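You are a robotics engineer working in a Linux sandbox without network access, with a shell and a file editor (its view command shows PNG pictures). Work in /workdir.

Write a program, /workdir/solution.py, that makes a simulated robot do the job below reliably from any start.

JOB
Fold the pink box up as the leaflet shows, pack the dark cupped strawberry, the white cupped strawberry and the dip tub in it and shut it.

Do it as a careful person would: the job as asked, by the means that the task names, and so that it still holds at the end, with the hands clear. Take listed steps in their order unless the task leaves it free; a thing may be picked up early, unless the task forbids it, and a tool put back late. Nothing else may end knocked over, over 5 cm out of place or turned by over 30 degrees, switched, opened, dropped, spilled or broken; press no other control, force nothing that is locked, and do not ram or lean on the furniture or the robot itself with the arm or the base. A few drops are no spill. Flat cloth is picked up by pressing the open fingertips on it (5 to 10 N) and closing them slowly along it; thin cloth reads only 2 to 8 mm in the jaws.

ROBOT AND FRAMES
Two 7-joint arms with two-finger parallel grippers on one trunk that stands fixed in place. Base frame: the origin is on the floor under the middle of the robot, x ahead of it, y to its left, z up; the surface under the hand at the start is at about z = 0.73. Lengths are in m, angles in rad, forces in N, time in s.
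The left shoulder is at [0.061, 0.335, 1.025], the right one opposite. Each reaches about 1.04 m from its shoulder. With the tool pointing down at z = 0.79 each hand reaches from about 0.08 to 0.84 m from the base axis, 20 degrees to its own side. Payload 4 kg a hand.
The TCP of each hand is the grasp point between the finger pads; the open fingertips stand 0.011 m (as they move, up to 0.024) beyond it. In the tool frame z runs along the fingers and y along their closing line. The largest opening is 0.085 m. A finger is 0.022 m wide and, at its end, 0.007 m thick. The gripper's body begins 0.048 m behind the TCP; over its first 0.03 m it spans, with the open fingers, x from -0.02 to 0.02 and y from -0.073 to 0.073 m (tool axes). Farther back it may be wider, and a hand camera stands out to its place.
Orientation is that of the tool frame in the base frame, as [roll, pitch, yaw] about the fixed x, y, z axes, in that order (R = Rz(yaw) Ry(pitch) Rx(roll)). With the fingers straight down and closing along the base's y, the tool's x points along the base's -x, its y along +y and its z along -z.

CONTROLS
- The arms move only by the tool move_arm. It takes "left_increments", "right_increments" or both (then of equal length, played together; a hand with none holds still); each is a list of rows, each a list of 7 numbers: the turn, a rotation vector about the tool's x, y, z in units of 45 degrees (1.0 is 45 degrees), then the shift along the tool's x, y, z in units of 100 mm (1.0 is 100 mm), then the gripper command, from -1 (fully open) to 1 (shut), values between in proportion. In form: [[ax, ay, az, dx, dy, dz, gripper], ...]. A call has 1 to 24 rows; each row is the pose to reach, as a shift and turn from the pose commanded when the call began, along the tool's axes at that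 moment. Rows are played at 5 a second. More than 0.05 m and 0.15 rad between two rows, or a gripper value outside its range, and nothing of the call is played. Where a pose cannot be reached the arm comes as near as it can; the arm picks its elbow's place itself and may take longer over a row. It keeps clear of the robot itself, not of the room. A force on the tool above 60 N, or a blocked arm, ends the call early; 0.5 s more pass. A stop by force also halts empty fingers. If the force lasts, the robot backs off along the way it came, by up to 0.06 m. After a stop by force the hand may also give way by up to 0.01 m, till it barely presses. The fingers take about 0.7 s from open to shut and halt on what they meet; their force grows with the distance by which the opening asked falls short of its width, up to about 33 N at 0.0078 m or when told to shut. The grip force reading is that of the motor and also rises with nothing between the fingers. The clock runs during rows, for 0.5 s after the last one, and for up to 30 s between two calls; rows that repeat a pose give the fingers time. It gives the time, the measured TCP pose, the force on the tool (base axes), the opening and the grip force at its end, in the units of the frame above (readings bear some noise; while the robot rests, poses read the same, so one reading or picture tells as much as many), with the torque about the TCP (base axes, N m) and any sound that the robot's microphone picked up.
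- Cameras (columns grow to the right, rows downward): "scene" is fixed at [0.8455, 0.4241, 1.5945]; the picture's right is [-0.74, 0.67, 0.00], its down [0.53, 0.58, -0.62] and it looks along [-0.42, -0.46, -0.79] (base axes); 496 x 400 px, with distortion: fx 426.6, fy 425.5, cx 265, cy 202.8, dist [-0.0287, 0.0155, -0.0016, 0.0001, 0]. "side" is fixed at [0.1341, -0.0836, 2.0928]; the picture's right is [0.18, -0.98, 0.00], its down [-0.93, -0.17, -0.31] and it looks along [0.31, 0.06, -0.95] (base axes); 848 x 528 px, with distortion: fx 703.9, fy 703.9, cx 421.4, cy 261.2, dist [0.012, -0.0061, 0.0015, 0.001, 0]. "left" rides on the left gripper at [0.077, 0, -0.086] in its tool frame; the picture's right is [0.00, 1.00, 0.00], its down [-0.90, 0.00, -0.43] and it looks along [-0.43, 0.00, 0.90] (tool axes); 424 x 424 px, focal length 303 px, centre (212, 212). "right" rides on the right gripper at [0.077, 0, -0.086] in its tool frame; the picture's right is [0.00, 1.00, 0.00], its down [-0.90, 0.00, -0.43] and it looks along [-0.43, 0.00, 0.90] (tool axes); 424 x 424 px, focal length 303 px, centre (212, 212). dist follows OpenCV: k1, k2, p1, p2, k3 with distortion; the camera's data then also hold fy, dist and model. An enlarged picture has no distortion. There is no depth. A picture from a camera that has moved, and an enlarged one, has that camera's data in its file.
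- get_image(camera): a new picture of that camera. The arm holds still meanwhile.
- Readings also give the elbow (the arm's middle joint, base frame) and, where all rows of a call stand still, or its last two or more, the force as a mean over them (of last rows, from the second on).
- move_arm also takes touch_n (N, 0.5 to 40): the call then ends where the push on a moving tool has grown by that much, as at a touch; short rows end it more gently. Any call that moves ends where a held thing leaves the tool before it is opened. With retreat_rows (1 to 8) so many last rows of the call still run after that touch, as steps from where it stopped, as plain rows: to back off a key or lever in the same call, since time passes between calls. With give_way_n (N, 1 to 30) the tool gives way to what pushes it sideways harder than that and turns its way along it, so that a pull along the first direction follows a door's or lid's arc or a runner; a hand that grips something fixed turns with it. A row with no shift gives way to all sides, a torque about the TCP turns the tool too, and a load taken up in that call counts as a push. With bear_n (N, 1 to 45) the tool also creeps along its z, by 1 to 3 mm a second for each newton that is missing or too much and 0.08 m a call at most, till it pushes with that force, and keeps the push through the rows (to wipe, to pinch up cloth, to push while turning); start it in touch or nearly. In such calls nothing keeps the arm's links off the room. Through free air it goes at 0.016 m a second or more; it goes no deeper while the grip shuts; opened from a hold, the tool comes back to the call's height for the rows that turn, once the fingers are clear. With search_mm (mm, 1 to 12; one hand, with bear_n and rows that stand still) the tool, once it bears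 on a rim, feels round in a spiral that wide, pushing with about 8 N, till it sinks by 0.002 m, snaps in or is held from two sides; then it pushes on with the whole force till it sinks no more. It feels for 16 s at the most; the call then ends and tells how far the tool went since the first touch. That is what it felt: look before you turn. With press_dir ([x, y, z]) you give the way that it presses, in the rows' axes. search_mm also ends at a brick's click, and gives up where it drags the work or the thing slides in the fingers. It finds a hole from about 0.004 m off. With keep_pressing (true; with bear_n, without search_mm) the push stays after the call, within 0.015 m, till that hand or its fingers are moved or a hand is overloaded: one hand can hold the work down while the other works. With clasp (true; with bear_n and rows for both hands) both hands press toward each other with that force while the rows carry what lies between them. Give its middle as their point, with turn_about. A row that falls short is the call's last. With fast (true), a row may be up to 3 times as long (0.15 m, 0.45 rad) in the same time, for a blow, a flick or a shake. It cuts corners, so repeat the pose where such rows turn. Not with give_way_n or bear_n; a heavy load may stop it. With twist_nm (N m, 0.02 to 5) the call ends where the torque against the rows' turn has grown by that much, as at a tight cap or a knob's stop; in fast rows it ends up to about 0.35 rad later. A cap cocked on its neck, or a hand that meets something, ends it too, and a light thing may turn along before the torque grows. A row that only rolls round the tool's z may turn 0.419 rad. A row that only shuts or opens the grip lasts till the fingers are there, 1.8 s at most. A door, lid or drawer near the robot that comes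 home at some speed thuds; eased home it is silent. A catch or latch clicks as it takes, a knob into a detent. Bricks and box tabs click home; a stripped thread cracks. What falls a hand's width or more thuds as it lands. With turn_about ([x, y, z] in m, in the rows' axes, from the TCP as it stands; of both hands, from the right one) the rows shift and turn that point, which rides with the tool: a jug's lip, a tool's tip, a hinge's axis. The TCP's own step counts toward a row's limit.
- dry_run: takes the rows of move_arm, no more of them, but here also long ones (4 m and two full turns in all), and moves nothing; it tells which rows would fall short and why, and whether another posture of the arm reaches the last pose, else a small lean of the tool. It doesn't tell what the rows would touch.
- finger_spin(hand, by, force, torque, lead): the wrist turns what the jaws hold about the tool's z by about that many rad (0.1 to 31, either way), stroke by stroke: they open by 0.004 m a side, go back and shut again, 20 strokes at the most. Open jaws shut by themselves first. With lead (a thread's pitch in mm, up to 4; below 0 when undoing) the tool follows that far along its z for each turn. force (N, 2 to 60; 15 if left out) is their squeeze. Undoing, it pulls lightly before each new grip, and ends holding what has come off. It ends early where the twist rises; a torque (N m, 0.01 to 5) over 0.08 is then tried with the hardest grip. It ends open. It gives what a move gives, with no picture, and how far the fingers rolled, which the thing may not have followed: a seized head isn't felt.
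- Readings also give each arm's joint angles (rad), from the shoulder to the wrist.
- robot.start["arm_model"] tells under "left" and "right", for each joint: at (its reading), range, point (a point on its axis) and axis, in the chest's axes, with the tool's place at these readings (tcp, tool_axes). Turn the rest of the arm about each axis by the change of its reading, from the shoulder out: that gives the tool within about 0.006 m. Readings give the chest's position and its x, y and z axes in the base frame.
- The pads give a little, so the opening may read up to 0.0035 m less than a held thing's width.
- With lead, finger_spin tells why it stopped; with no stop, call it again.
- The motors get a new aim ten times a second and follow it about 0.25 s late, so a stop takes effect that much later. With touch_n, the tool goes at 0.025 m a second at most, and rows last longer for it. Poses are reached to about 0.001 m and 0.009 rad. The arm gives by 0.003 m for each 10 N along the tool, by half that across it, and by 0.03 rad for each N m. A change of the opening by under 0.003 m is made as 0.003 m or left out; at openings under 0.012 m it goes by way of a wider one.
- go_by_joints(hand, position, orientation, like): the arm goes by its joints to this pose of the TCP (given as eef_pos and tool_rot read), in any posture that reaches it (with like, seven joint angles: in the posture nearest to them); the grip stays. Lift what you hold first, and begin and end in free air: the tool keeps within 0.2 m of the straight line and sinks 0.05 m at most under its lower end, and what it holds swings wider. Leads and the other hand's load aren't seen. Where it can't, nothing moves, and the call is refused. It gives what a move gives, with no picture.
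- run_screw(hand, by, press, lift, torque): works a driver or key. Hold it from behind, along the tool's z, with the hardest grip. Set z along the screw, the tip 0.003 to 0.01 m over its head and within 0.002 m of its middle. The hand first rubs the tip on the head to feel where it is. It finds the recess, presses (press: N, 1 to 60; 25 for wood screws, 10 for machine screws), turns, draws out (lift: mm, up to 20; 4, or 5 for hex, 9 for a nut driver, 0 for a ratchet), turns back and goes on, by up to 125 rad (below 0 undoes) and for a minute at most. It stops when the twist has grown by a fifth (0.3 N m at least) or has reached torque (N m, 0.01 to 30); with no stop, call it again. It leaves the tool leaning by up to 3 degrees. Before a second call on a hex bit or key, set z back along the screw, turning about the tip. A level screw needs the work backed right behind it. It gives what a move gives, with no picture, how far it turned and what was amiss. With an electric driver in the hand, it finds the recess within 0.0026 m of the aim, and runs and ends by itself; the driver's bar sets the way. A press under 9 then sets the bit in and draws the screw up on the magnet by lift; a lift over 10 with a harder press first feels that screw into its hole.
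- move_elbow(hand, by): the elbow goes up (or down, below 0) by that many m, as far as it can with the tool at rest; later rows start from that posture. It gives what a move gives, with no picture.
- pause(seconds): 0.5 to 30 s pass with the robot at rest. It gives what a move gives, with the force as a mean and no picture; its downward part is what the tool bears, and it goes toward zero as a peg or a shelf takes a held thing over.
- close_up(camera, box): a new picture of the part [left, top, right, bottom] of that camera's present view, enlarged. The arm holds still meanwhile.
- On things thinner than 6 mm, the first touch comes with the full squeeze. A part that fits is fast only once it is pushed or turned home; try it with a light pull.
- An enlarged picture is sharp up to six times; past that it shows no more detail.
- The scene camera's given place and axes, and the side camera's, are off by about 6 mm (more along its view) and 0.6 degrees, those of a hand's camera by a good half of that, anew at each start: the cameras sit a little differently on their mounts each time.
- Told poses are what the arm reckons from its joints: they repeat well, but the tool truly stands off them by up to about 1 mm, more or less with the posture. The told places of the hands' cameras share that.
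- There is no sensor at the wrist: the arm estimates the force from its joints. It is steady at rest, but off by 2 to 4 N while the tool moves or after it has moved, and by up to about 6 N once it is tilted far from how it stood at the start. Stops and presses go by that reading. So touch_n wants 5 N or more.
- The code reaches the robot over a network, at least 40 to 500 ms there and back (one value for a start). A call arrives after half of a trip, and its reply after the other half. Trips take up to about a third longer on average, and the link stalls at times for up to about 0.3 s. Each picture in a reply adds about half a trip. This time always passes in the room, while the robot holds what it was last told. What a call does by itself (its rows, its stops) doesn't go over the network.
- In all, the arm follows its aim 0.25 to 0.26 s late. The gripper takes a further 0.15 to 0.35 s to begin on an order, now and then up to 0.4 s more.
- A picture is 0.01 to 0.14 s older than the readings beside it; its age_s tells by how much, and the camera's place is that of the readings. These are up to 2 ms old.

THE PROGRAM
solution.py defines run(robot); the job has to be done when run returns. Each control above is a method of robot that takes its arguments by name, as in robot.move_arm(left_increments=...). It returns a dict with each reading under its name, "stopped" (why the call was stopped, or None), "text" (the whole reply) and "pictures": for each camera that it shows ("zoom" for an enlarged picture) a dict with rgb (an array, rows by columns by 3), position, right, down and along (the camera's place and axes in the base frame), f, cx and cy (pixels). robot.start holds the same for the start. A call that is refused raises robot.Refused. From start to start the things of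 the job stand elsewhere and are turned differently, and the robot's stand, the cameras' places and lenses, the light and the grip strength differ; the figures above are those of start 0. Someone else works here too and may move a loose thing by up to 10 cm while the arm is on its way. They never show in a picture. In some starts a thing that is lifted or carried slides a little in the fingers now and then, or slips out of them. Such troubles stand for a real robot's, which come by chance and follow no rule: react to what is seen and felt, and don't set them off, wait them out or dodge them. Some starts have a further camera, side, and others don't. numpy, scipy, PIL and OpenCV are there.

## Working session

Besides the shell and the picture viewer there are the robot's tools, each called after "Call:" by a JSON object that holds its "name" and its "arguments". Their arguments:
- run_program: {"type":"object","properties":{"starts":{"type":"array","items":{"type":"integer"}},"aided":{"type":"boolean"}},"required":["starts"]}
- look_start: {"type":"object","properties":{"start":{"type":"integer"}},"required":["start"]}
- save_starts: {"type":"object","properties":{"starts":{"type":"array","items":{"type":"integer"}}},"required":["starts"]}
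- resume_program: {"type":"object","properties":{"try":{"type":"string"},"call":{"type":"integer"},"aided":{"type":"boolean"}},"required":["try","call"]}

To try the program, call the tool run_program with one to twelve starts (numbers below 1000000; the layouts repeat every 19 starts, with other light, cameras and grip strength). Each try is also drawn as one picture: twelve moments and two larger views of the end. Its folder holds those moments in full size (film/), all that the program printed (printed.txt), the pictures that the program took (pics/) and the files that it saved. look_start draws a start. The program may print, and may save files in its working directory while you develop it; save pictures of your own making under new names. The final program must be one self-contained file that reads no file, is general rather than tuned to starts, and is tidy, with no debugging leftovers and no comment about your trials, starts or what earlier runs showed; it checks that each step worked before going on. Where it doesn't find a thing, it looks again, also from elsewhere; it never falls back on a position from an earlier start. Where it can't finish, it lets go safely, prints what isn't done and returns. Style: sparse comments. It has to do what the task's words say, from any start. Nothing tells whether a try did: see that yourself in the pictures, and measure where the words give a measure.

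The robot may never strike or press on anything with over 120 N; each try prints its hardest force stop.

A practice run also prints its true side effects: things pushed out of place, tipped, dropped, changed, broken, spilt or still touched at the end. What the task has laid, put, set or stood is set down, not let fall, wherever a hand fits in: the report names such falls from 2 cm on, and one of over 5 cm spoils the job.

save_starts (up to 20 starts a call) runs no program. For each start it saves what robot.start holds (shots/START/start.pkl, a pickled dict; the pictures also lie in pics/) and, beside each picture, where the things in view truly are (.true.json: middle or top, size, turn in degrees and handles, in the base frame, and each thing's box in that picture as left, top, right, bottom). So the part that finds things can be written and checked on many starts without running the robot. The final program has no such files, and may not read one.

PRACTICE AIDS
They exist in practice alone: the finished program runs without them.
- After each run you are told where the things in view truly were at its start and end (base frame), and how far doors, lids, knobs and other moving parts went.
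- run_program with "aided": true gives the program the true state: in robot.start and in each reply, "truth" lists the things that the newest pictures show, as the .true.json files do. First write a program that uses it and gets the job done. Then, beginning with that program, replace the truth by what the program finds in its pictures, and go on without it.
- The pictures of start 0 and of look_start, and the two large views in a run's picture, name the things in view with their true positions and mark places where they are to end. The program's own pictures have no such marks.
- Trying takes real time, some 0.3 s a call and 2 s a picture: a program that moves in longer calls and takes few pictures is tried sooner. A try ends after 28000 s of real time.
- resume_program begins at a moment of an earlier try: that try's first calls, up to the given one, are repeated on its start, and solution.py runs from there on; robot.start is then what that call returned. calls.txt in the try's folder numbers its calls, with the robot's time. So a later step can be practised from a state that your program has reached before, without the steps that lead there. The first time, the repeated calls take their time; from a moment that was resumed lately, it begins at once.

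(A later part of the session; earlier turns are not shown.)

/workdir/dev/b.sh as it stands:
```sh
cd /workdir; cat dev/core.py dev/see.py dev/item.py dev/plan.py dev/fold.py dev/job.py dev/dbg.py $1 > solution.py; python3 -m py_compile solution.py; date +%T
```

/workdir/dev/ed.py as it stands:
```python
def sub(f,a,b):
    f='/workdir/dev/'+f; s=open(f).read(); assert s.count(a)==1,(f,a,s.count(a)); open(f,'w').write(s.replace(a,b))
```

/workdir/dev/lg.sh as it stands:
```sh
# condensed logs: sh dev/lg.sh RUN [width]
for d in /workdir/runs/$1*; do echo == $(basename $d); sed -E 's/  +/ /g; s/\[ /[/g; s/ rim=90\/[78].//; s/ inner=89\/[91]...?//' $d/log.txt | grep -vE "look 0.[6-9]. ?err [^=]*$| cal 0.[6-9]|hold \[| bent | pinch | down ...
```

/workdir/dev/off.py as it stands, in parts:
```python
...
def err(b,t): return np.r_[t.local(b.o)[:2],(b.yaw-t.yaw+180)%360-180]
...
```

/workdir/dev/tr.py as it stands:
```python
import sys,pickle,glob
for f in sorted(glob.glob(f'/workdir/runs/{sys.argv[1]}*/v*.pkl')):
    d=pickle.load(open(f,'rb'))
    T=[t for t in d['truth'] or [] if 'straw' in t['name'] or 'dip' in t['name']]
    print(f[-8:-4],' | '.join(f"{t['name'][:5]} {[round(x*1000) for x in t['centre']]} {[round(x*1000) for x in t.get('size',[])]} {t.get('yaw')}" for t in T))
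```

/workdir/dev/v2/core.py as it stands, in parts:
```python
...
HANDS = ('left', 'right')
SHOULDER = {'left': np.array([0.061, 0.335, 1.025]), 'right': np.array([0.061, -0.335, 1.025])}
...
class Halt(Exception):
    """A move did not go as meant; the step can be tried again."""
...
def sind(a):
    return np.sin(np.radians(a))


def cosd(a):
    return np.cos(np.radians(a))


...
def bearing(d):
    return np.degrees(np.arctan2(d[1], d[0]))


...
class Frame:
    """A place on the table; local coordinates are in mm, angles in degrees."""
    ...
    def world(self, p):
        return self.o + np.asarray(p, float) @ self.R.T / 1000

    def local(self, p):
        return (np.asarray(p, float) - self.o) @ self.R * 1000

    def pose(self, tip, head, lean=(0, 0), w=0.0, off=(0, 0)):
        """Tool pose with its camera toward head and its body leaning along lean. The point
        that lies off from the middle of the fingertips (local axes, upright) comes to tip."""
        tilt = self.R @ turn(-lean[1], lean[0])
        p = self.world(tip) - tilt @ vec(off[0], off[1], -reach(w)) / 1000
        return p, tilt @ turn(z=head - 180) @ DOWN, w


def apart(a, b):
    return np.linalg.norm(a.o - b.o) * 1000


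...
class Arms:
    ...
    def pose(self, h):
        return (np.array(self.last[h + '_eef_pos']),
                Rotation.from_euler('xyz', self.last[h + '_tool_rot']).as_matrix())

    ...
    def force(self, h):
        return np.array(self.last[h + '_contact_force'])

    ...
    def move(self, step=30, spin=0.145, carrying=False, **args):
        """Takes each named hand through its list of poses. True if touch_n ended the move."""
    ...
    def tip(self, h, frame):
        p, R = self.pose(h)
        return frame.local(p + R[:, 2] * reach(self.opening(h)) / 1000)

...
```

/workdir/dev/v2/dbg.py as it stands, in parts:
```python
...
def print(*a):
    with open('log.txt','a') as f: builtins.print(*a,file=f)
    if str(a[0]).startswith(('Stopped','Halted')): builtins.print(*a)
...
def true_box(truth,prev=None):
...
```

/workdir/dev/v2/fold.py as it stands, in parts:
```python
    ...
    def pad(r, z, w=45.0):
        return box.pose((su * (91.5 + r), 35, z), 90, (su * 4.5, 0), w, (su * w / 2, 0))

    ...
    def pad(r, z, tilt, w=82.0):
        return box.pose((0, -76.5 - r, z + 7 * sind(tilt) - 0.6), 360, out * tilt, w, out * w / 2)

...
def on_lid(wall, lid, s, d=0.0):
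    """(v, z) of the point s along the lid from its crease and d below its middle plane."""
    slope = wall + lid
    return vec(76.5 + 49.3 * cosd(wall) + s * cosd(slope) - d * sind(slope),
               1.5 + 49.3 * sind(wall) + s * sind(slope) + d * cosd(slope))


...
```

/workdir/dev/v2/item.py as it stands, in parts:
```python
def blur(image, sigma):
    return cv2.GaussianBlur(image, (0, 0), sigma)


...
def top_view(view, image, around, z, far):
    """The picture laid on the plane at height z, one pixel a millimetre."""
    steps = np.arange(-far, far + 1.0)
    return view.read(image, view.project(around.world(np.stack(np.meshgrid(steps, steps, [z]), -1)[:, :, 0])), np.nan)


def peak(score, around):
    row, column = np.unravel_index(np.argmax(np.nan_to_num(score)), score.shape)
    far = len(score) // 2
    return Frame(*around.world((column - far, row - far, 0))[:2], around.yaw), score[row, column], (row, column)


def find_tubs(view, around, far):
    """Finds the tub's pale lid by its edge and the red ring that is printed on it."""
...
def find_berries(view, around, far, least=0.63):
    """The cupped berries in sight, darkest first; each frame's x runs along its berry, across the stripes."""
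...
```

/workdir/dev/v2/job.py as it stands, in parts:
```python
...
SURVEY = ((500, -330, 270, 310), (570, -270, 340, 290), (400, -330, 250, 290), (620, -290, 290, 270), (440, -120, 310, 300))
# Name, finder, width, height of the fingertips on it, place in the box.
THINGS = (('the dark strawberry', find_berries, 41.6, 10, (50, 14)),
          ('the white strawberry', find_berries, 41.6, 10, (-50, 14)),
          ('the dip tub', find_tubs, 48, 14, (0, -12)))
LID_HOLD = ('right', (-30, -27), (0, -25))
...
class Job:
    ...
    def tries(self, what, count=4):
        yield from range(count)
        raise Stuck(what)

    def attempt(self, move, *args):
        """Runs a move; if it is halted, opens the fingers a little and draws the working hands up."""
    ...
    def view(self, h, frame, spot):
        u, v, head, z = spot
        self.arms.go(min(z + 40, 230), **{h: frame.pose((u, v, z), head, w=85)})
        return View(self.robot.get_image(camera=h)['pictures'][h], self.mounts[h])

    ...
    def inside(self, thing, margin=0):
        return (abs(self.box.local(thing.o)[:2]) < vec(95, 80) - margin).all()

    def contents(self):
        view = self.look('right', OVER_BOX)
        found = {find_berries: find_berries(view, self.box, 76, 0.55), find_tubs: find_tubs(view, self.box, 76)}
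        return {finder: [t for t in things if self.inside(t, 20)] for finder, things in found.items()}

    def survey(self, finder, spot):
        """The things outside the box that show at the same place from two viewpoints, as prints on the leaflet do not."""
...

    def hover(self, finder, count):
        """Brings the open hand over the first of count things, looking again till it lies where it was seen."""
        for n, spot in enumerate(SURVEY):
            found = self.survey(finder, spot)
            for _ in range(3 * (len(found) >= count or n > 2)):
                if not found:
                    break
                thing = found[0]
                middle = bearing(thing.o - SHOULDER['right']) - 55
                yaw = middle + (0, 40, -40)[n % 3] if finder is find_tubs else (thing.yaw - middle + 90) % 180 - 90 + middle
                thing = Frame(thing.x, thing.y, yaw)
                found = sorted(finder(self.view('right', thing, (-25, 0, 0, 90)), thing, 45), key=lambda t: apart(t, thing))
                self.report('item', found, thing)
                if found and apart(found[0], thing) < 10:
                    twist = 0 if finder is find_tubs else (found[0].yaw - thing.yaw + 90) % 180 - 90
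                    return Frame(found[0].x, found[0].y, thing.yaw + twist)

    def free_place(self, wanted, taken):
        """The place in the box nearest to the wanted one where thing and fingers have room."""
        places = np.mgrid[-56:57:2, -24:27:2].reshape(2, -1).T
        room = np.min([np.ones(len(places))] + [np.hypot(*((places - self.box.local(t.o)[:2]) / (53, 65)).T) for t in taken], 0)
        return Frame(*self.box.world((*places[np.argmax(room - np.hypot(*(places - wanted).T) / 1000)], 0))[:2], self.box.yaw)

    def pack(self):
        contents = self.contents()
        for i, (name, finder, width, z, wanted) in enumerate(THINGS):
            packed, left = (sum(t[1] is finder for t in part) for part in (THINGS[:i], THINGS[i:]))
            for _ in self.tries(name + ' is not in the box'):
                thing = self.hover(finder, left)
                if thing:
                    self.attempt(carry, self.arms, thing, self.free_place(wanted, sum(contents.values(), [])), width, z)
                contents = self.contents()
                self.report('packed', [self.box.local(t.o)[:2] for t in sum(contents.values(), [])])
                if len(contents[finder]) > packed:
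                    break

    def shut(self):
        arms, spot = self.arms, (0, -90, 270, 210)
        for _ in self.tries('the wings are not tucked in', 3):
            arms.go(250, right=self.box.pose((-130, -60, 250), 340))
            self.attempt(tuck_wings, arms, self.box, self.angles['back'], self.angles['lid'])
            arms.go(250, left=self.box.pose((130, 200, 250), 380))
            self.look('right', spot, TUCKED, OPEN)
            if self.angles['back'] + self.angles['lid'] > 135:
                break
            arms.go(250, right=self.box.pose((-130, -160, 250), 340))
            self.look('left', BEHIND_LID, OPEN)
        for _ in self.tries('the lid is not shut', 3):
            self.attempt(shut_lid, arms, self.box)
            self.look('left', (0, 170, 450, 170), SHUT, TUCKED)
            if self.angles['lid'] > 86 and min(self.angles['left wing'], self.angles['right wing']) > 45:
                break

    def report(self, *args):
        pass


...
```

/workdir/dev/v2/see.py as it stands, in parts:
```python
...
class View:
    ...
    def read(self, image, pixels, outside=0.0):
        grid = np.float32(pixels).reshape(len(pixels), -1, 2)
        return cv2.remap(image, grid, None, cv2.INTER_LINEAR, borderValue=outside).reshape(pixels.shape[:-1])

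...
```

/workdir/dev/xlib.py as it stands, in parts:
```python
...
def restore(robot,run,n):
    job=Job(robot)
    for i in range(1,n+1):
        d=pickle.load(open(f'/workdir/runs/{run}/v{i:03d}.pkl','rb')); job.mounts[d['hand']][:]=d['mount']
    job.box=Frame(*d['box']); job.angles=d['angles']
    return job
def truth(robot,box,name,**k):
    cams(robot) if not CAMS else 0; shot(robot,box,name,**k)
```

```bash
cd /workdir && cat >> dev/item.py <<'EOF'


def find_lumps(view, box, known):
    """What else lies in the box, such as a thing that has tipped over; the bare floor shows no fine detail."""
    top, found = top_view(view, view.green, box, 18, 90), []
    floor = np.pad(np.ones((111, 157)), ((32, 38), (12, 12)))
    for _ in range(3):
        for thing in known + found:
            cv2.circle(floor, tuple(int(x) + 90 for x in box.local(thing.o)[:2]), 34, 0, -1)
        lump, share, _ = peak(cv2.blur((abs(blur(top, 1) - blur(top, 2.5)) > 0.06) * floor, (37, 37)), box)
        found += [lump] * int(share > 0.2)
    return found
EOF
python3 - <<'EOF'
exec(open('/workdir/dev/ed.py').read())
sub('job.py','''# Name, finder, width, height of the fingertips on it, place in the box.
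THINGS = (('the dark strawberry', find_berries, 41.6, 10, (50, 14)),
          ('the white strawberry', find_berries, 41.6, 10, (-50, 14)),
          ('the dip tub', find_tubs, 48, 14, (0, -12)))''','''# Name, finder, length and width, height of the fingertips on it, place in the box.
THINGS = (('the dark strawberry', find_berries, (52, 41.6), 10, (50, 14)),
          ('the white strawberry', find_berries, (52, 41.6), 10, (-50, 14)),
          ('the dip tub', find_tubs, (48, 48), 14, (0, -12)))''')
sub('job.py','''        found = {find_berries: find_berries(view, self.box, 76, 0.55), find_tubs: find_tubs(view, self.box, 76)}
        return {finder: [t for t in things if self.inside(t, 20)] for finder, things in found.items()}
''','''        known = [t for t in find_berries(view, self.box, 76, 0.55) + find_tubs(view, self.box, 76) if self.inside(t, 20)]
        return known + find_lumps(view, self.box, known)
''')
a=open('/workdir/dev/job.py').read()
old=a[a.index('    def hover('):a.index('    def free_place(')]
sub('job.py',old,'''    def grip_on(self, thing, swing):
        """The turn of the hand for a thing: across it, or along the box's wall where it lies next to that."""
        middle = bearing(thing.o - SHOULDER['right']) - 55
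        yaw = thing.yaw if swing is None else middle + swing
        if self.inside(thing, -50):
            yaw = self.box.yaw + 90 * np.argmax(abs(self.box.local(thing.o)[:2]) - (95, 80))
        return Frame(thing.x, thing.y, (yaw - middle + 90) % 180 - 90 + middle)

    def hover(self, finder, count, size):
        """Brings the open hand over the first of count things, looking again till it lies where it was seen."""
        for n, spot in enumerate(SURVEY):
            found, swing = self.survey(finder, spot), (0, 40, -40)[n % 3] if finder is find_tubs else None
            for _ in range(3 * (len(found) >= count or n > 2)):
                if not found:
                    break
                grip = self.grip_on(found[0], swing)
                found = sorted(finder(self.view('right', grip, (-25, 0, 0, 90)), grip, 45), key=lambda t: apart(t, grip))
                self.report('item', found, grip)
                if found and apart(found[0], grip) < 10:
                    grip = self.grip_on(found[0], swing)
                    return grip, np.hypot(size[0] * sind(found[0].yaw - grip.yaw), size[1] * cosd(found[0].yaw - grip.yaw))
        return None, 0

''')
a=open('/workdir/dev/job.py').read()
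old=a[a.index('    def pack('):a.index('    def shut(')]
sub('job.py',old,'''    def pack(self):
        contents = self.contents()
        for i, (name, finder, size, z, wanted) in enumerate(THINGS):
            before = len(contents)
            for _ in self.tries(name + ' is not in the box'):
                grip, width = self.hover(finder, sum(t[1] is finder for t in THINGS[i:]), size)
                if grip:
                    self.attempt(carry, self.arms, grip, self.free_place(wanted, contents), width, z)
                contents = self.contents()
                self.report('packed', [self.box.local(t.o)[:2] for t in contents])
                if len(contents) > max(before, i):
                    break

''')
EOF
cat > dev/x.py <<'EOF'

DROPS = {0: (50, -102, 25), 2: (-10, -30, 60), 3: (122, -30, 30)}
_carry = carry
COUNT = [0]
def carry(arms, source, goal, width, z):
    n = COUNT[0]; COUNT[0] += 1
    print('   carry', n, round(source.yaw), round(width, 1), JOB[0].box.local(goal.o))
    if n not in DROPS:
        return _carry(arms, source, goal, width, z)
    go = arms.go
    def bad(height, carrying=False, **goals):
        del arms.go
        u, v, h = DROPS[n]
        w = goals['right'][2]
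        p, R, _ = JOB[0].box.pose((u, v, z + 60), 0 if n else -70, w=width)
        arms.go(height, right=(p, R, w))
        p = p - (0, 0, (60 - h) / 1000)
        arms.move(right=[(p, R, w)])
        arms.move(right=[(p, R, width + 6)])
        arms.move(right=[(p + (0, 0, 0.05), R, width + 6)])
        print('   dropped at', p)
        raise Halt('injected drop')
    arms.go = bad
    return _carry(arms, source, goal, width, z)
JOB = []
def run(robot):
    job = restore(robot, '075_start9512', 32); JOB.append(job)
    try:
        job.pack()
        job.shut()
    except (Stuck, Halt) as why:
        print('Stopped:', why)
    for h in HANDS:
        job.attempt(job.park, h)
EOF
sed -i 's/^DROPS = .*/DROPS = {0: (50, -108, 25), 2: (-10, -30, 60), 3: (122, -30, 30)}/; s/0 if n else -70/0 if n else -90/' dev/x.py
sh dev/b.sh "dev/xlib.py dev/x.py"
```

```text
07:25:40
```

```bash
cd /workdir && sed -i 's/^DROPS = .*/DROPS = {0: (50, -106, 48), 2: (-10, -30, 60), 3: (122, -30, 30)}/; s/0 if n else -90/0 if n else -25/' dev/x.py && sh dev/b.sh "dev/xlib.py dev/x.py"
```

```text
07:25:52
```

Call:
{"name": "resume_program", "arguments": {"try": "075_start9512", "call": 210, "aided": true}}

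```text
start 9512: the program ran to its end; ended at 811 s after 136 calls; force stops 0; side effects: order dark was dropped, not set down; dark cupped strawberry was let fall 5 cm into its place; picture: runs/078_start9512/film.png
truly, at the start (base frame, m): pink box middle [0.54, 0.007, 0.731], turned 12.0 degrees; dark cupped strawberry middle [0.673, -0.204, 0.752], turned 103.0 degrees; pink box inside top [0.54, 0.009, 0.733], turned 12.0 degrees; white cupped strawberry middle [0.688, -0.272, 0.752], turned 103.0 degrees; dip tub middle [0.704, -0.34, 0.749], turned 13.0 degrees; pink box left back ear middle [0.407, 0.083, 0.731], turned to 0.0 degrees (shut 90.0, open 0.0); order tray middle [0.689, -0.272, 0.735], turned 13.0 degrees; pink box back wall middle [0.52, 0.106, 0.731], turned to -0.0 degrees (shut 90.0, open 0.0); pink box left side middle [0.427, -0.016, 0.731], turned to -0.0 degrees (shut 90.0, open 0.0); pink box left lid wing middle [0.397, 0.182, 0.731], turned to 0.0 degrees (shut 90.0, open 0.0); pink box inner wall middle [0.572, -0.146, 0.731], turned to -0.0 degrees (shut 90.0, open 0.0); pink box lid middle [0.501, 0.2, 0.731], turned to 0.0 degrees (shut 90.0, open 0.0); pink box wall top middle [0.566, -0.119, 0.731], turned to -0.0 degrees (shut 90.0, open 0.0); pink box left front ear middle [0.447, -0.117, 0.731], turned to -0.0 degrees (shut 90.0, open 0.0); pink box right back ear middle [0.634, 0.129, 0.731], turned to 0.0 degrees (shut 90.0, open 0.0); pink box front wall middle [0.561, -0.092, 0.731], turned to -0.0 degrees (shut 90.0, open 0.0)
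truly, at the end (base frame, m): pink box middle [0.53, 0.099, 0.731], turned 3.0 degrees; dark cupped strawberry middle [0.54, 0.059, 0.751], turned 139.0 degrees; pink box inside top [0.529, 0.101, 0.733], turned 3.0 degrees; white cupped strawberry middle [0.581, 0.115, 0.751], turned 91.0 degrees; dip tub middle [0.649, 0.092, 0.745], turned 72.0 degrees; pink box lid flap middle [0.52, 0.274, 0.899], turned to 80.7 degrees (shut 90.0, open 0.0); pink box left lid wing middle [0.422, 0.235, 0.835], turned to 47.4 degrees (shut 90.0, open 0.0); pink box lid middle [0.521, 0.25, 0.825], turned to 14.6 degrees (shut 90.0, open 0.0); pink box right lid wing middle [0.621, 0.246, 0.835], turned to 47.5 degrees (shut 90.0, open 0.0); pink box left back ear middle [0.462, 0.169, 0.755], turned to 90.9 degrees (shut 90.0, open 0.0); pink box back wall middle [0.524, 0.194, 0.748], turned to 42.8 degrees (shut 90.0, open 0.0); order tray middle [0.689, -0.272, 0.735], turned 13.0 degrees; pink box right back ear middle [0.589, 0.175, 0.755], turned to 91.1 degrees (shut 90.0, open 0.0); pink box wall top middle [0.534, 0.026, 0.781], turned to 88.1 degrees (shut 90.0, open 0.0); pink box left side middle [0.439, 0.094, 0.756], turned to 91.4 degrees (shut 90.0, open 0.0); pink box front wall middle [0.534, 0.023, 0.756], turned to 89.4 degrees (shut 90.0, open 0.0)
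truly, parts that move: pink box left back ear turns from 90 (shut) to 0 (open) degrees: 0 at the start, 0 to 91 on the way, 90.9 at the end; pink box back wall turns from 90 (shut) to 0 (open) degrees: -0 at the start, -0 to 44.8 on the way, 42.8 at the end; pink box left side turns from 90 (shut) to 0 (open) degrees: -0 at the start, -0 to 91.4 on the way, 91.4 at the end; pink box left lid wing turns from 90 (shut) to 0 (open) degrees: 0 at the start, 0 to 47.4 on the way, 47.4 at the end; pink box inner wall turns from 90 (shut) to 0 (open) degrees: -0 at the start, -0 to 91.1 on the way, 91.1 at the end; pink box lid turns from 90 (shut) to 0 (open) degrees: 0 at the start, 0 to 15.5 on the way, 14.6 at the end; pink box wall top turns from 90 (shut) to 0 (open) degrees: -0 at the start, -0 to 88.2 on the way, 88.1 at the end; pink box left front ear turns from 90 (shut) to 0 (open) degrees: -0 at the start, -0 to -0 on the way, -0 at the end
Halted: injected drop
Halted: injected drop
Halted: injected drop
Stopped: the dip tub is not in the box
```

```bash
cd /workdir && sed -E 's/  +/ /g' runs/078_start9512/log.txt | grep -v tuck | cut -c1-160 | head -60; python3 dev/tr.py 078 | uniq -f1
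```

```text
545 v1 look 0.78 err [ 0.9 -0.1 0.2] flap=77/81
550 v2 survey [[674.0, -205.0], [690.0, -272.0]]
 trim right [ 1.5 1.1 -0.6]
554 v3 again [[674.0, -204.0], [689.0, -272.0]]
559 v4 item dark cupped strawberry err [0. 0.3] 4 step 1.0
 carry 0 17 41.6 [50. 14. 0.]
 dropped at [ 0.6 -0. 0.8]
 >> 575.7 stopped in row 3 (right hand): the force on the tool changed by as much as was asked; the commanded pose now l
Halted: injected drop
584 v5 look 0.79 err [ 1.1 -0.2 0.3] flap=77/81
584 v5 packed []
588 v6 survey [[603.0, -39.0], [690.0, -272.0]]
592 v7 again [[603.0, -30.0]]
597 v8 survey []
602 v9 survey [[598.0, -40.0]]
606 v10 again [[601.0, -29.0]]
610 v11 survey [[690.0, -272.0], [604.0, -31.0]]
613 v12 again [[690.0, -273.0]]
618 v13 item white cupped strawberry err [0. 0.5] 2 step 2.2
 carry 1 15 41.6 [50. 14. 0.]
 set [0.9 0.1 8.4] 41.2 [-0.1 0.4 1.2]
639 v14 look 0.78 err [ 1.6 -0. 0.3] flap=77/81
639 v14 packed [array([51., 13.])]
643 v15 survey [[601.0, -35.0]]
647 v16 again [[623.0, 15.0], [588.0, 85.0], [602.0, -30.0]]
 trim right [ 1.6 1. -0.4]
651 v17 survey []
657 v18 survey [[598.0, -40.0]]
660 v19 again [[602.0, -30.0], [583.0, 84.0]]
 trim right [ 1.4 0. -1.2]
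664 v20 survey [[604.0, -31.0]]
668 v21 again [[621.0, 14.0], [593.0, 83.0], [604.0, -29.0]]
672 v22 item dark cupped strawberry err [-1.9 0.5] -1 step 1.5
 carry 2 -85 49.2 [-50. 14. 0.]
 dropped at [0.5 0. 0.8]
 >> 689.9 stopped in row 3 (right hand): the force on the tool changed by as much as was asked; the commanded pose now l
Halted: injected drop
699 v23 look 0.70 MOVED [-6.5 21.4 -1.6] err [ 1. -0.1 -0. ] flap=77/81
699 v23 packed [array([ 9., -41.]), array([52., 12.])]
703 v24 survey [[707.0, -341.0]]
706 v25 again [[706.0, -341.0]]
709 v26 item dip tub err [-1. -1.1] 21 step 1.0
 carry 3 -55 48.0 [-24. 10. 0.]
 dropped at [0.7 0.1 0.8]
 >> 726.9 stopped in row 3 (right hand): the force on the tool changed by as much as was asked; the commanded pose now l
Halted: injected drop
736 v27 look 0.70 err [ 1.1 -0.1 0. ] flap=77/81
736 v27 packed [array([ 9., -41.]), array([51., 12.])]
741 v28 survey []
745 v29 survey []
749 v30 survey []
753 v31 survey []
756 v32 survey []
759 v33 look 0.69 err [ 1. -0. 0.1] flap=77/81
759 v33 packed [array([ 8.6, -41. ]), array([51., 12.])]
764 v34 survey []
768 v35 survey []
772 v36 survey []
776 v37 survey []
779 v38 survey []
v001 dark  [673, -204, 752] [42, 52, 37] 103.0 | white [688, -272, 752] [42, 52, 37] 103.0 | dip t [704, -340, 749] [48, 48, 31] 13.0
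v005 dark  [602, -26, 748] [42, 52, 37] 63.0 | white [688, -272, 752] [42, 52, 37] 103.0 | dip t [704, -340, 749] [48, 48, 31] 13.0
v014 dark  [602, -26, 748] [42, 52, 37] 63.0 | white [588, 96, 751] [42, 52, 37] 92.0 | dip t [704, -340, 749] [48, 48, 31] 13.0
v023 dark  [540, 59, 751] [42, 52, 37] 139.0 | white [581, 115, 751] [42, 52, 37] 91.0 | dip t [704, -340, 749] [48, 48, 31] 13.0
v027 dark  [540, 59, 751] [42, 52, 37] 139.0 | white [581, 115, 751] [42, 52, 37] 91.0 | dip t [649, 92, 745] [48, 48, 31] 72.0
```

```bash
cd /workdir && python3 - <<'EOF'
exec(open('/workdir/dev/ed.py').read())
sub('job.py',"""        for n, spot in enumerate(SURVEY):
""","""        for n, spot in enumerate(SURVEY + ((self.box.x * 1000, self.box.y * 1000 - 70, 300, 290),)):
""")
EOF
cat > dev/x.py <<'EOF'

JOB = []
SHIFTS = {0: (20, 95, 12), 3: (-70, 30, -15), 6: (60, -60, 10)}
N = {'hold': 0, 'carry': 0, 'tuck': 0}
def fool(du, dv, a):
    job = JOB[0]; b = job.box
    job.box = Frame(*b.world((du, dv, 0))[:2], b.yaw + a)
    print('   FOOLED', du, dv, a)
    return job.box
_hold, _carry, _tuck, _init = hold, carry, tuck_wings, Job.__init__
def init(self, robot):
    _init(self, robot); JOB.append(self)
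Job.__init__ = init
def hold(arms, box, *a):
    n = N['hold']; N['hold'] += 1
    return _hold(arms, fool(*SHIFTS[n]) if n in SHIFTS else box, *a)
def carry(arms, source, goal, *a):
    n = N['carry']; N['carry'] += 1
    if n == 0:
        at = JOB[0].box.local(goal.o); b = fool(-10, -90, 0); goal = Frame(*b.world(at)[:2], b.yaw)
    return _carry(arms, source, goal, *a)
def tuck_wings(arms, box, *a):
    n = N['tuck']; N['tuck'] += 1
    return _tuck(arms, fool(50, -50, 10) if n == 0 else box, *a)
EOF
sh dev/b.sh dev/x.py
```

```text
07:31:17
```

Call:
{"name": "run_program", "arguments": {"starts": [9512,9510], "aided": true}}

```text
start 9512: the program ran to its end; ended at 885 s after 388 calls; force stops 0; side effects: none; picture: runs/079_start9512/film.png
truly, at the start (base frame, m): pink box middle [0.54, 0.007, 0.731], turned 12.0 degrees; dark cupped strawberry middle [0.673, -0.204, 0.752], turned 103.0 degrees; pink box inside top [0.54, 0.009, 0.733], turned 12.0 degrees; white cupped strawberry middle [0.688, -0.272, 0.752], turned 103.0 degrees; dip tub middle [0.704, -0.34, 0.749], turned 13.0 degrees; pink box left back ear middle [0.407, 0.083, 0.731], turned to 0.0 degrees (shut 90.0, open 0.0); order tray middle [0.689, -0.272, 0.735], turned 13.0 degrees; pink box back wall middle [0.52, 0.106, 0.731], turned to -0.0 degrees (shut 90.0, open 0.0); pink box left side middle [0.427, -0.016, 0.731], turned to -0.0 degrees (shut 90.0, open 0.0); pink box left lid wing middle [0.397, 0.182, 0.731], turned to 0.0 degrees (shut 90.0, open 0.0); pink box inner wall middle [0.572, -0.146, 0.731], turned to -0.0 degrees (shut 90.0, open 0.0); pink box lid middle [0.501, 0.2, 0.731], turned to 0.0 degrees (shut 90.0, open 0.0); pink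 box wall top middle [0.566, -0.119, 0.731], turned to -0.0 degrees (shut 90.0, open 0.0); pink box left front ear middle [0.447, -0.117, 0.731], turned to -0.0 degrees (shut 90.0, open 0.0); pink box right back ear middle [0.634, 0.129, 0.731], turned to 0.0 degrees (shut 90.0, open 0.0); pink box front wall middle [0.561, -0.092, 0.731], turned to -0.0 degrees (shut 90.0, open 0.0)
truly, at the end (base frame, m): pink box middle [0.537, 0.091, 0.731], turned 6.0 degrees; dark cupped strawberry middle [0.583, -0.015, 0.747], turned -69.0 degrees; pink box inside top [0.537, 0.093, 0.733], turned 6.0 degrees; white cupped strawberry middle [0.585, 0.11, 0.751], turned 93.0 degrees; dip tub middle [0.704, -0.34, 0.749], turned 13.0 degrees; pink box lid flap middle [0.518, 0.267, 0.897], turned to 81.1 degrees (shut 90.0, open 0.0); pink box left lid wing middle [0.423, 0.223, 0.834], turned to 47.3 degrees (shut 90.0, open 0.0); pink box lid middle [0.521, 0.243, 0.824], turned to 14.7 degrees (shut 90.0, open 0.0); pink box right lid wing middle [0.621, 0.244, 0.834], turned to 47.5 degrees (shut 90.0, open 0.0); pink box back wall middle [0.527, 0.186, 0.748], turned to 41.9 degrees (shut 90.0, open 0.0); pink box left back ear middle [0.466, 0.157, 0.755], turned to 90.5 degrees (shut 90.0, open 0.0); order tray middle [0.689, -0.272, 0.735], turned 13.0 degrees; pink box right back ear middle [0.592, 0.171, 0.755], turned to 89.2 degrees (shut 90.0, open 0.0); pink box left front ear middle [0.484, 0.012, 0.755], turned to 89.6 degrees (shut 90.0, open 0.0); pink box wall top middle [0.545, 0.018, 0.781], turned to 87.8 degrees (shut 90.0, open 0.0); pink box front wall middle [0.545, 0.015, 0.756], turned to 89.4 degrees (shut 90.0, open 0.0)
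truly, parts that move: pink box left back ear turns from 90 (shut) to 0 (open) degrees: 0 at the start, -76.7 to 158.1 on the way, 90.5 at the end; pink box back wall turns from 90 (shut) to 0 (open) degrees: -0 at the start, -0 to 90.5 on the way, 41.9 at the end; pink box left side turns from 90 (shut) to 0 (open) degrees: -0 at the start, -0 to 160.4 on the way, 91.4 at the end; pink box left lid wing turns from 90 (shut) to 0 (open) degrees: 0 at the start, -0.1 to 49.2 on the way, 47.3 at the end; pink box inner wall turns from 90 (shut) to 0 (open) degrees: -0 at the start, -1.6 to 109.6 on the way, 91.4 at the end; pink box lid turns from 90 (shut) to 0 (open) degrees: 0 at the start, -0.5 to 33.8 on the way, 14.7 at the end; pink box wall top turns from 90 (shut) to 0 (open) degrees: -0 at the start, -0 to 98 on the way, 87.8 at the end; pink box left front ear turns from 90 (shut) to 0 (open) degrees: -0 at the start, -76.7 to 153.6 on the way, 89.6 at the end
Halted: something is in the way
Stopped: the white strawberry is not in the box. Not done: pack the box, shut the box.

start 9510: the program ran to its end; ended at 925 s after 375 calls; force stops 0; side effects: none; picture: runs/079_start9510/film.png
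truly, at the start (base frame, m): pink box middle [0.41, 0.06, 0.731], turned 5.0 degrees; dark cupped strawberry middle [0.526, -0.262, 0.752], turned -9.0 degrees; pink box inside top [0.41, 0.062, 0.733], turned 5.0 degrees; white cupped strawberry middle [0.457, -0.251, 0.752], turned -9.0 degrees; dip tub middle [0.388, -0.241, 0.749], turned -99.0 degrees; pink box right side middle [0.526, 0.071, 0.731], turned to 0.0 degrees (shut 90.0, open 0.0); pink box right back ear middle [0.516, 0.171, 0.731], turned to 0.0 degrees (shut 90.0, open 0.0); box leaflet middle [0.763, 0.093, 0.863], turned -71.0 degrees; pink box right front ear middle [0.535, -0.031, 0.731], turned to -0.0 degrees (shut 90.0, open 0.0); pink box back wall middle [0.401, 0.161, 0.731], turned to -0.0 degrees (shut 90.0, open 0.0); order tray middle [0.457, -0.252, 0.735], turned -99.0 degrees; pink box right lid wing middle [0.497, 0.269, 0.731], turned to 0.0 degrees (shut 90.0, open 0.0); pink box front wall middle [0.42, -0.041, 0.731], turned to -0.0 degrees (shut 90.0, open 0.0); pink box wall top middle [0.422, -0.069, 0.731], turned to -0.0 degrees (shut 90.0, open 0.0); pink box lid middle [0.392, 0.256, 0.731], turned to 0.0 degrees (shut 90.0, open 0.0); pink box inner wall middle [0.425, -0.096, 0.731], turned to -0.0 degrees (shut 90.0, open 0.0)
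truly, at the end (base frame, m): pink box middle [0.408, 0.025, 0.731], turned 1.0 degrees; dark cupped strawberry middle [0.463, 0.04, 0.751], turned 90.0 degrees; pink box inside top [0.408, 0.026, 0.733], turned 1.0 degrees; white cupped strawberry middle [0.362, 0.038, 0.751], turned 89.0 degrees; dip tub middle [0.415, 0.014, 0.748], turned -58.0 degrees; order tray middle [0.457, -0.252, 0.735], turned -99.0 degrees; pink box lid flap middle [0.409, -0.058, 0.779], turned to 39.4 degrees (shut 90.0, open 0.0); pink box wall top middle [0.409, -0.049, 0.781], turned to 89.5 degrees (shut 90.0, open 0.0); pink box front wall middle [0.409, -0.052, 0.756], turned to 89.4 degrees (shut 90.0, open 0.0); pink box inner wall middle [0.409, -0.045, 0.756], turned to 89.7 degrees (shut 90.0, open 0.0); pink box right front ear middle [0.471, -0.048, 0.756], turned to 89.6 degrees (shut 90.0, open 0.0); pink box left front ear middle [0.347, -0.05, 0.756], turned to 89.6 degrees (shut 90.0, open 0.0); pink box lid middle [0.408, 0.029, 0.786], turned to 85.4 degrees (shut 90.0, open 0.0); pink box right lid wing middle [0.496, 0.026, 0.767], turned to 87.8 degrees (shut 90.0, open 0.0); pink box back wall middle [0.407, 0.101, 0.756], turned to 90.4 degrees (shut 90.0, open 0.0); pink box left lid wing middle [0.321, 0.024, 0.767], turned to 88.3 degrees (shut 90.0, open 0.0)
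truly, parts that move: pink box right side turns from 90 (shut) to 0 (open) degrees: 0 at the start, 0 to 160.6 on the way, 89.9 at the end; pink box right back ear turns from 90 (shut) to 0 (open) degrees: 0 at the start, -77.5 to 156.1 on the way, 89.4 at the end; pink box right front ear turns from 90 (shut) to 0 (open) degrees: -0 at the start, -77.6 to 164.2 on the way, 89.6 at the end; pink box back wall turns from 90 (shut) to 0 (open) degrees: -0 at the start, -0 to 90.6 on the way, 90.4 at the end; pink box right lid wing turns from 90 (shut) to 0 (open) degrees: 0 at the start, 0 to 101.4 on the way, 87.8 at the end; pink box front wall turns from 90 (shut) to 0 (open) degrees: -0 at the start, -0 to 90.6 on the way, 89.4 at the end; pink box wall top turns from 90 (shut) to 0 (open) degrees: -0 at the start, -0 to 98.4 on the way, 89.5 at the end; pink box lid turns from 90 (shut) to 0 (open) degrees: 0 at the start, -0.5 to 86.9 on the way, 85.4 at the end
Halted: something is in the way
```

```bash
cd /workdir && sh dev/lg.sh 079 130 | grep -vE "^ (miss|pinched|set|rim) |survey|again| item "
```

```text
== 079_start9510
 place 15912 12 [12. -4.] -5
58 v7 look 0.82 MOVED [9. -3.7 -4.7] 
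 place 3518 4 [4. -4.] -5
 place 642 1 [4. -4.] -5
 place 0 1 [-4. -4.] -5
 FOOLED 20 95 12
154 v15 look 0.83 ls=95/94 lfe=-43/-43 lbe=-44/-43
203 v18 look 0.87 rs=94/94 rfe=-42/-43 rbe=-44/-43
 FOOLED -70 30 -15
Halted: something is in the way
221 v20 look 0.55 ls=95/89
224 v21 look 0.77 ls=95/89
236 v22 look 0.68 ls=95/89
256 v23 look 0.68 ls=95/89 rs=86/86 rbe=91/90
276 v24 look 0.81 ls=86/86 lbe=91/92
315 v27 look 0.84 ls=87/87 lfe=90/89
335 v28 look 0.82 rs=85/85 rfe=90/94
344 v29 look 0.81 rs=92/92 rfe=90/94
354 v30 look 0.82 ls=92/92 rfe=90/94
396 v31 look 0.74 front=47/35 rim=0/20 rfe=90/94
 >> 430.9 heard: click, click
437 v32 look 0.79 front=89/89
 FOOLED 60 -60 10
533 v38 look 0.68 back=40/40 lid=9/nan
557 v39 look 0.77 back=40/40 lid=7/nan rw=47/nan
583 v40 look 0.76 back=40/40 lid=7/nan lw=47/nan
642 v41 look 0.81 back=45/45 lid=17/nan flap=76/81
650 v42 look 0.76 flap=76/81
 FOOLED -10 -90 0
699 v48 look 0.94 flap=76/81
702 v49 look 0.61 flap=76/81
702 v49 packed []
746 v55 look 0.76 flap=76/81
746 v55 packed [array([55., 13.])]
788 v60 look 0.72 flap=76/81
788 v60 packed [array([55., 13.]), array([-46. , 13.1])]
820 v64 look 0.72 flap=76/81
820 v64 packed [array([55., 14.]), array([-46. , 13.1]), array([6., -12.])]
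 FOOLED 50 -50 10
 tuck [2.3 -1.3 -0.9] [77. 186.1 131.6] [-2.9 -0.3 1.1] [-74.7 184.9 138.4]
 tuck [0.1 1.1 -0.3] [83.7 45.5 135.2] [0.7 1.8 -1.4] [-82.1 44.7 138.3]
 tuck [1. -0.3 0.2] [85.4 -0.8 100.8] [0.4 1.7 1.3] [-82.9 -4.3 101.6]
 tuck [2.5 -1.5 0.9] [95.6 -9.1 87. ] [0.4 0.7 0.7] [-93.3 -11.8 86.6]
 tuck [1. -0.3 1. ] [131.9 2.6 98. ] [2.2 0.4 -0.3] [-129.4 1.4 101.9]
850 v65 look 0.48 MOVED [-22.9 -15.9 2.7] back=44/nan lid=17/16 flap=76/68 lw=59/nan rw=48/48
854 v66 look 0.89 back=46/nan lid=15/16 flap=76/68 lw=50/nan rw=49/48
862 v67 look 0.92 back=44/nan lid=16/16 flap=76/68 lw=46/47 rw=47/48
 tuck [8.1 -1.1 -2.6] [79.4 187.8 131.7] [-5.4 -0.5 0.5] [-77.4 187.1 137.9]
 tuck [3.8 0.7 2. ] [85.5 45.9 136.5] [-4.3 -0.4 1.7] [-83.3 45.9 138.8]
 tuck [2.6 0.8 7. ] [86.4 -0.1 106.1] [-2.1 -0.3 5.4] [-83. -1.3 106.7]
 >> 882.8 stopped in row 6 (right hand): the held thing left the tool; the commanded pose is now the measured one
 tuck [-0.9 -2.2 1.2] [95.6 -9.5 87.7] [0. 0. -0.5] [-92.3 -11. 88.2]
 tuck [0.8 -0.4 0.6] [133. 2.2 98.5] [1.9 0.2 -0.5] [-132.8 2.6 102.2]
892 v68 look 0.87 MOVED [2.7 -12.2 1.5] back=87/nan lid=63/65 flap=76/68 lw=52/89 rw=84/89
 shut [0.4 4. 15. ] [0.3 -17.6 59. ]
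917 v69 look 0.92 back=88/nan lid=87/85 flap=76/39 lw=90/88 rw=90/88
== 079_start9512
 place 848 338 [-12. 92.] 0
52 v7 look 0.79 MOVED [9.6 71.8 -6.6] 
 place 337 247 [-4. 20.] 0
 FOOLED 20 95 12
119 v13 look 0.81 ls=94/94 lfe=-42/-43 lbe=-43/-43
168 v16 look 0.87 rs=94/94 rfe=-42/-42 rbe=-43/-42
 FOOLED -70 30 -15
Halted: something is in the way
221 v21 look 0.77 rs=84/85 rbe=91/90
241 v22 look 0.83 ls=84/84 lbe=91/91
280 v25 look 0.84 ls=87/88 lfe=90/89
299 v26 look 0.82 rs=85/85 rfe=90/95
308 v27 look 0.82 rs=92/92 rfe=90/95
317 v28 look 0.83 ls=91/92 rfe=90/95
358 v29 look 0.78 front=49/42 rim=0/12 rfe=90/95
 >> 388.0 heard: click, click
394 v30 look 0.84 front=89/89
 FOOLED 60 -60 10
489 v36 look 0.67 back=40/40 lid=8/nan
514 v37 look 0.72 back=40/40 lid=5/nan rw=46/nan
539 v38 look 0.73 back=40/40 lid=5/nan lw=48/nan
595 v39 look 0.78 back=45/45 lid=16/nan flap=76/81
603 v40 look 0.82 flap=76/81
 FOOLED -10 -90 0
637 v44 look 0.65 MOVED [-0.1 12.1 0.3] flap=76/81
640 v45 look 0.62 flap=76/81
640 v45 packed []
693 v54 look 0.68 flap=76/81
693 v54 packed [array([49., 12.])]
740 v66 look 0.68 flap=76/81
740 v66 packed [array([49., 12.])]
786 v78 look 0.64 flap=76/81
786 v78 packed [array([49., 12.])]
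833 v90 look 0.63 flap=76/81
833 v90 packed [array([49., 12.])]
879 v102 look 0.70 flap=76/81
879 v102 packed [array([49., 12.])]
Stopped: the white strawberry is not in the box. Not done: pack the box, shut the box.
```

```bash
cd /workdir && cat > dev/chk_moved.py <<'EOF'
exec(open('/workdir/dev/off.py').read())
import re,os
true={}
for d in glob.glob('/workdir/shots/*'):
    T={}
    for f in glob.glob(d+'/**/*.true.json',recursive=True):
        j=json.load(open(f)); j=j if isinstance(j,list) else j.get('things',j.get('truth'))
        for t in j: T[t['name']]=t
    true[int(os.path.basename(d))%19]=T
for d in sorted(glob.glob('/workdir/runs/06[14]*')+glob.glob('/workdir/runs/07[45]*')):
    s=int(d.split('start')[-1]); T=true[s%19]
    tb=true_box(list(T.values()))
    b=Frame(*pickle.load(open(d+'/v004.pkl','rb'))['box'])
    L=open(d+'/log.txt').read()
    sv=re.findall(r'again (\[.*\])',L); pts=[p for x in sv for p in eval(x)]
    items=np.array([t['centre'][:2] for n,t in T.items() if 'straw' in n or 'dip' in n])*1000
    worst=max([np.linalg.norm(items-p,axis=1).min() for p in pts] or [0])
    print(s,np.round(err(b,tb),1),round(worst,1),end=' | ')
EOF
python3 dev/chk_moved.py; python3 - <<'EOF'
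import pickle,numpy as np
from PIL import Image
ims=[pickle.load(open(f'/workdir/runs/079_start9512/v{i:03d}.pkl','rb'))['pic']['rgb'] for i in (45,46,54)]+[pickle.load(open(f'/workdir/runs/079_start9510/v{i:03d}.pkl','rb'))['pic']['rgb'] for i in (65,68,69)]
Image.fromarray(np.vstack([np.hstack(ims[:3]),np.hstack(ims[3:])]).astype(np.uint8)).save('/workdir/view/m.png')
EOF
```

```text
26 [ 0.7  1.3 -0.1] 0 | 31 [ 1.2  1.  -0.1] 0 | 32 [-0.6 -0.7 -0.1] 0 | 35 [0.5 0.7 0.1] 0 | 36 [-0.1  0.7 -0. ] 0 | 38 [ 0.1  1.6 -0.1] 0 | 39 [0.3 0.6 0.1] 0 | 41 [0.5 0.5 0. ] 0 | 42 [-0.6  1.2  0. ] 0 | 44 [-1.3  0.5 -0.1] 0 | 1015 [ 0.5  0.3 -0.1] 0 | 123456 [-0.8  0.2 -0. ] 0 | 2005 [0.8 0.6 0.2] 0 | 3013 [-1.1  1.2 -0.1] 0 | 40009 [0.4 1.1 0. ] 0 | 50004 [-1.4  0.5  0.1] 0 | 60020 [0.7 1.5 0.1] 0 | 700010 [-0.9  0.1 -0.1] 0 | 800027 [0.6 1.4 0.1] 0 | 900004 [-1.3  0.3 -0.1] 0 | 1900 [ 0.1  1.5 -0.1] 1.4 | 2851 [ 0.2 -0.1 -0.1] 1.0 | 3802 [-0.7  1.3  0.2] 2.2 | 4753 [0.5 1.5 0.1] 1.4 | 5704 [-0.7  0.7 -0. ] 6.0 | 6655 [-1.   1.4 -0. ] 1.4 | 7606 [0.8 1.  0. ] 1.0 | 8557 [ 0.4  0.4 -0.1] 7.3 | 9508 [-1.5 -0.  -0.1] 1.0 | 9509 [-1.   1.4 -0. ] 1.4 | 9510 [-0.3  0.5  0.1] 2.2 | 9511 [ 1.2  1.8 -0.1] 7.1 | 9512 [-0.1  0.7 -0.1] 2.0 | 9513 [-0.2  0.3  0. ] 2.0 | 9514 [-0.5  1.2 -0.1] 2.2 | 9515 [-0.7  0.2  0.1] 1.0 | 9516 [0.1 0.1 0. ] 2.0 | 9517 [ 0.1  1.6 -0.1] 1.4 | 9518 [0.9 1.4 0.1] 2.0 | 9521 [-0.7  0.4  0.1] 1.4 | 
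```

View /workdir/view/m.png

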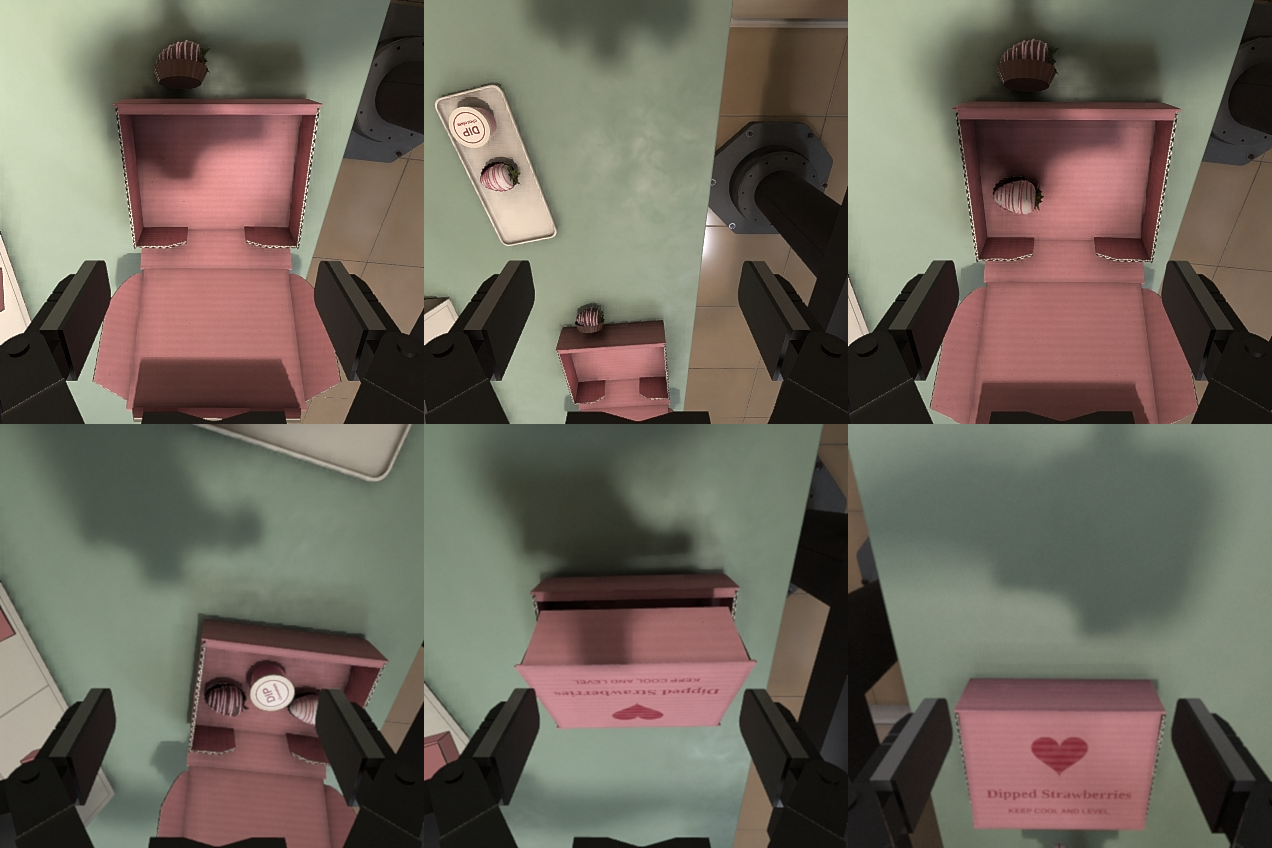

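```bash
cd /workdir; grep -h "   shut" runs/07[45]*/log.txt | sed -E 's/  +/ /g' | paste - - ; tail -22 runs/079_start9510/calls.txt | paste - - - -; cat > dev/x.py <<'EOF'

def run(robot):
    job = restore(robot, '079_start9510', 69); arms, box = job.arms, job.box
    def top(lid, deep=0.0):
        return box.pose((0, *on_lid(90, lid, 105, deep - 1.5 - 22 * max(0, sind(lid - 70)))), 90, (0, 20), off=(0, -11))
    def front(v):
        return box.pose((0, v, 58), 270, (0, -30), off=(0, 11))
    def see(name):
        print(name, *[x for h in HANDS for x in (box.R.T @ arms.force(h), arms.tip(h, box))])
        truth(robot, box, name, at=(0, -50, 70), size=0.12)
    arms.go(190, left=top(50), right=front(-105)); see('a0')
    arms.move(step=5, left=[top(a) for a in (55, 60, 64, 68, 68)]); see('a1')
    arms.move(step=5, right=[front(-75), front(-75)]); see('a2')
    arms.move(step=5, right=[front(-61), front(-61)]); see('a3')
    arms.move(step=5, left=[top(a) for a in (72, 72)]); see('a4')
    arms.move(step=5, left=[top(a) for a in (75, 78, 78)]); see('a5')
EOF
sh dev/b.sh "dev/xlib.py dev/x.py"
```

```text
 shut [-0.3 -2.6 3.2] [ -0.9 -18.3 54.2]	 shut [0.4 0.2 2.4] [ -0.3 -17.7 53.2]
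 shut [-0.3 0.9 3.6] [ -0.2 -18.1 53.4]	 shut [ 0.4 -0.3 2.5] [ -0.2 -18.3 53.6]
 shut [0.1 1.6 2.8] [ 0.2 -18.4 53.7]	 shut [-0.1 1.6 4.4] [ -0.3 -17.8 53.9]
 shut [1.2 1.3 4.1] [ -0.2 -17.9 53.7]	 shut [1. 1.1 2.6] [ 0.8 -17.7 54.4]
 shut [-1.7 0.5 3. ] [ -0.2 -17.8 53.8]	 shut [-0. 0.4 1.1] [ 0.6 -17.6 53.2]
 shut [ 2.7 -0.6 3.8] [ -1. -17.9 54.7]	 shut [-0.5 1.7 3.3] [ 0.3 -18. 54.1]
 shut [-0.6 -0.4 1. ] [ 0. -18.1 52.4]	 shut [2.4 0.1 1.4] [ -1.4 -17.5 53.7]
 shut [ 0.2 -2.6 2.6] [ -0.4 -18. 53.2]	 shut [-2.7 1.5 -0.1] [ -0.6 -18.5 53.6]
 shut [-1.8 0.9 2.6] [ 0.1 -18.4 54.2]	 shut [-0.4 1.4 1.7] [ -0.1 -17.6 53. ]
 shut [1.5 0.3 3.4] [ -2. -17.8 53.3]	 shut [1.3 0.4 4. ] [ 0.3 -18.2 53.6]
354 868.4 s move_arm	355 871.5 s move_arm	356 876.1 s move_arm	357 879.9 s move_arm
358 882.8 s move_arm	359 885.5 s move_arm	360 888.4 s move_arm	361 892.1 s move_arm
362 892.5 s get_image	363 897.2 s move_arm	364 900.0 s move_arm	365 902.9 s move_arm
366 904.8 s move_arm	367 906.7 s move_arm	368 909.0 s move_arm	369 910.5 s move_arm
370 912.4 s move_arm	371 914.6 s move_arm	372 916.9 s move_arm	373 917.2 s get_image
374 921.6 s move_arm	375 924.8 s move_arm		
07:51:10
```

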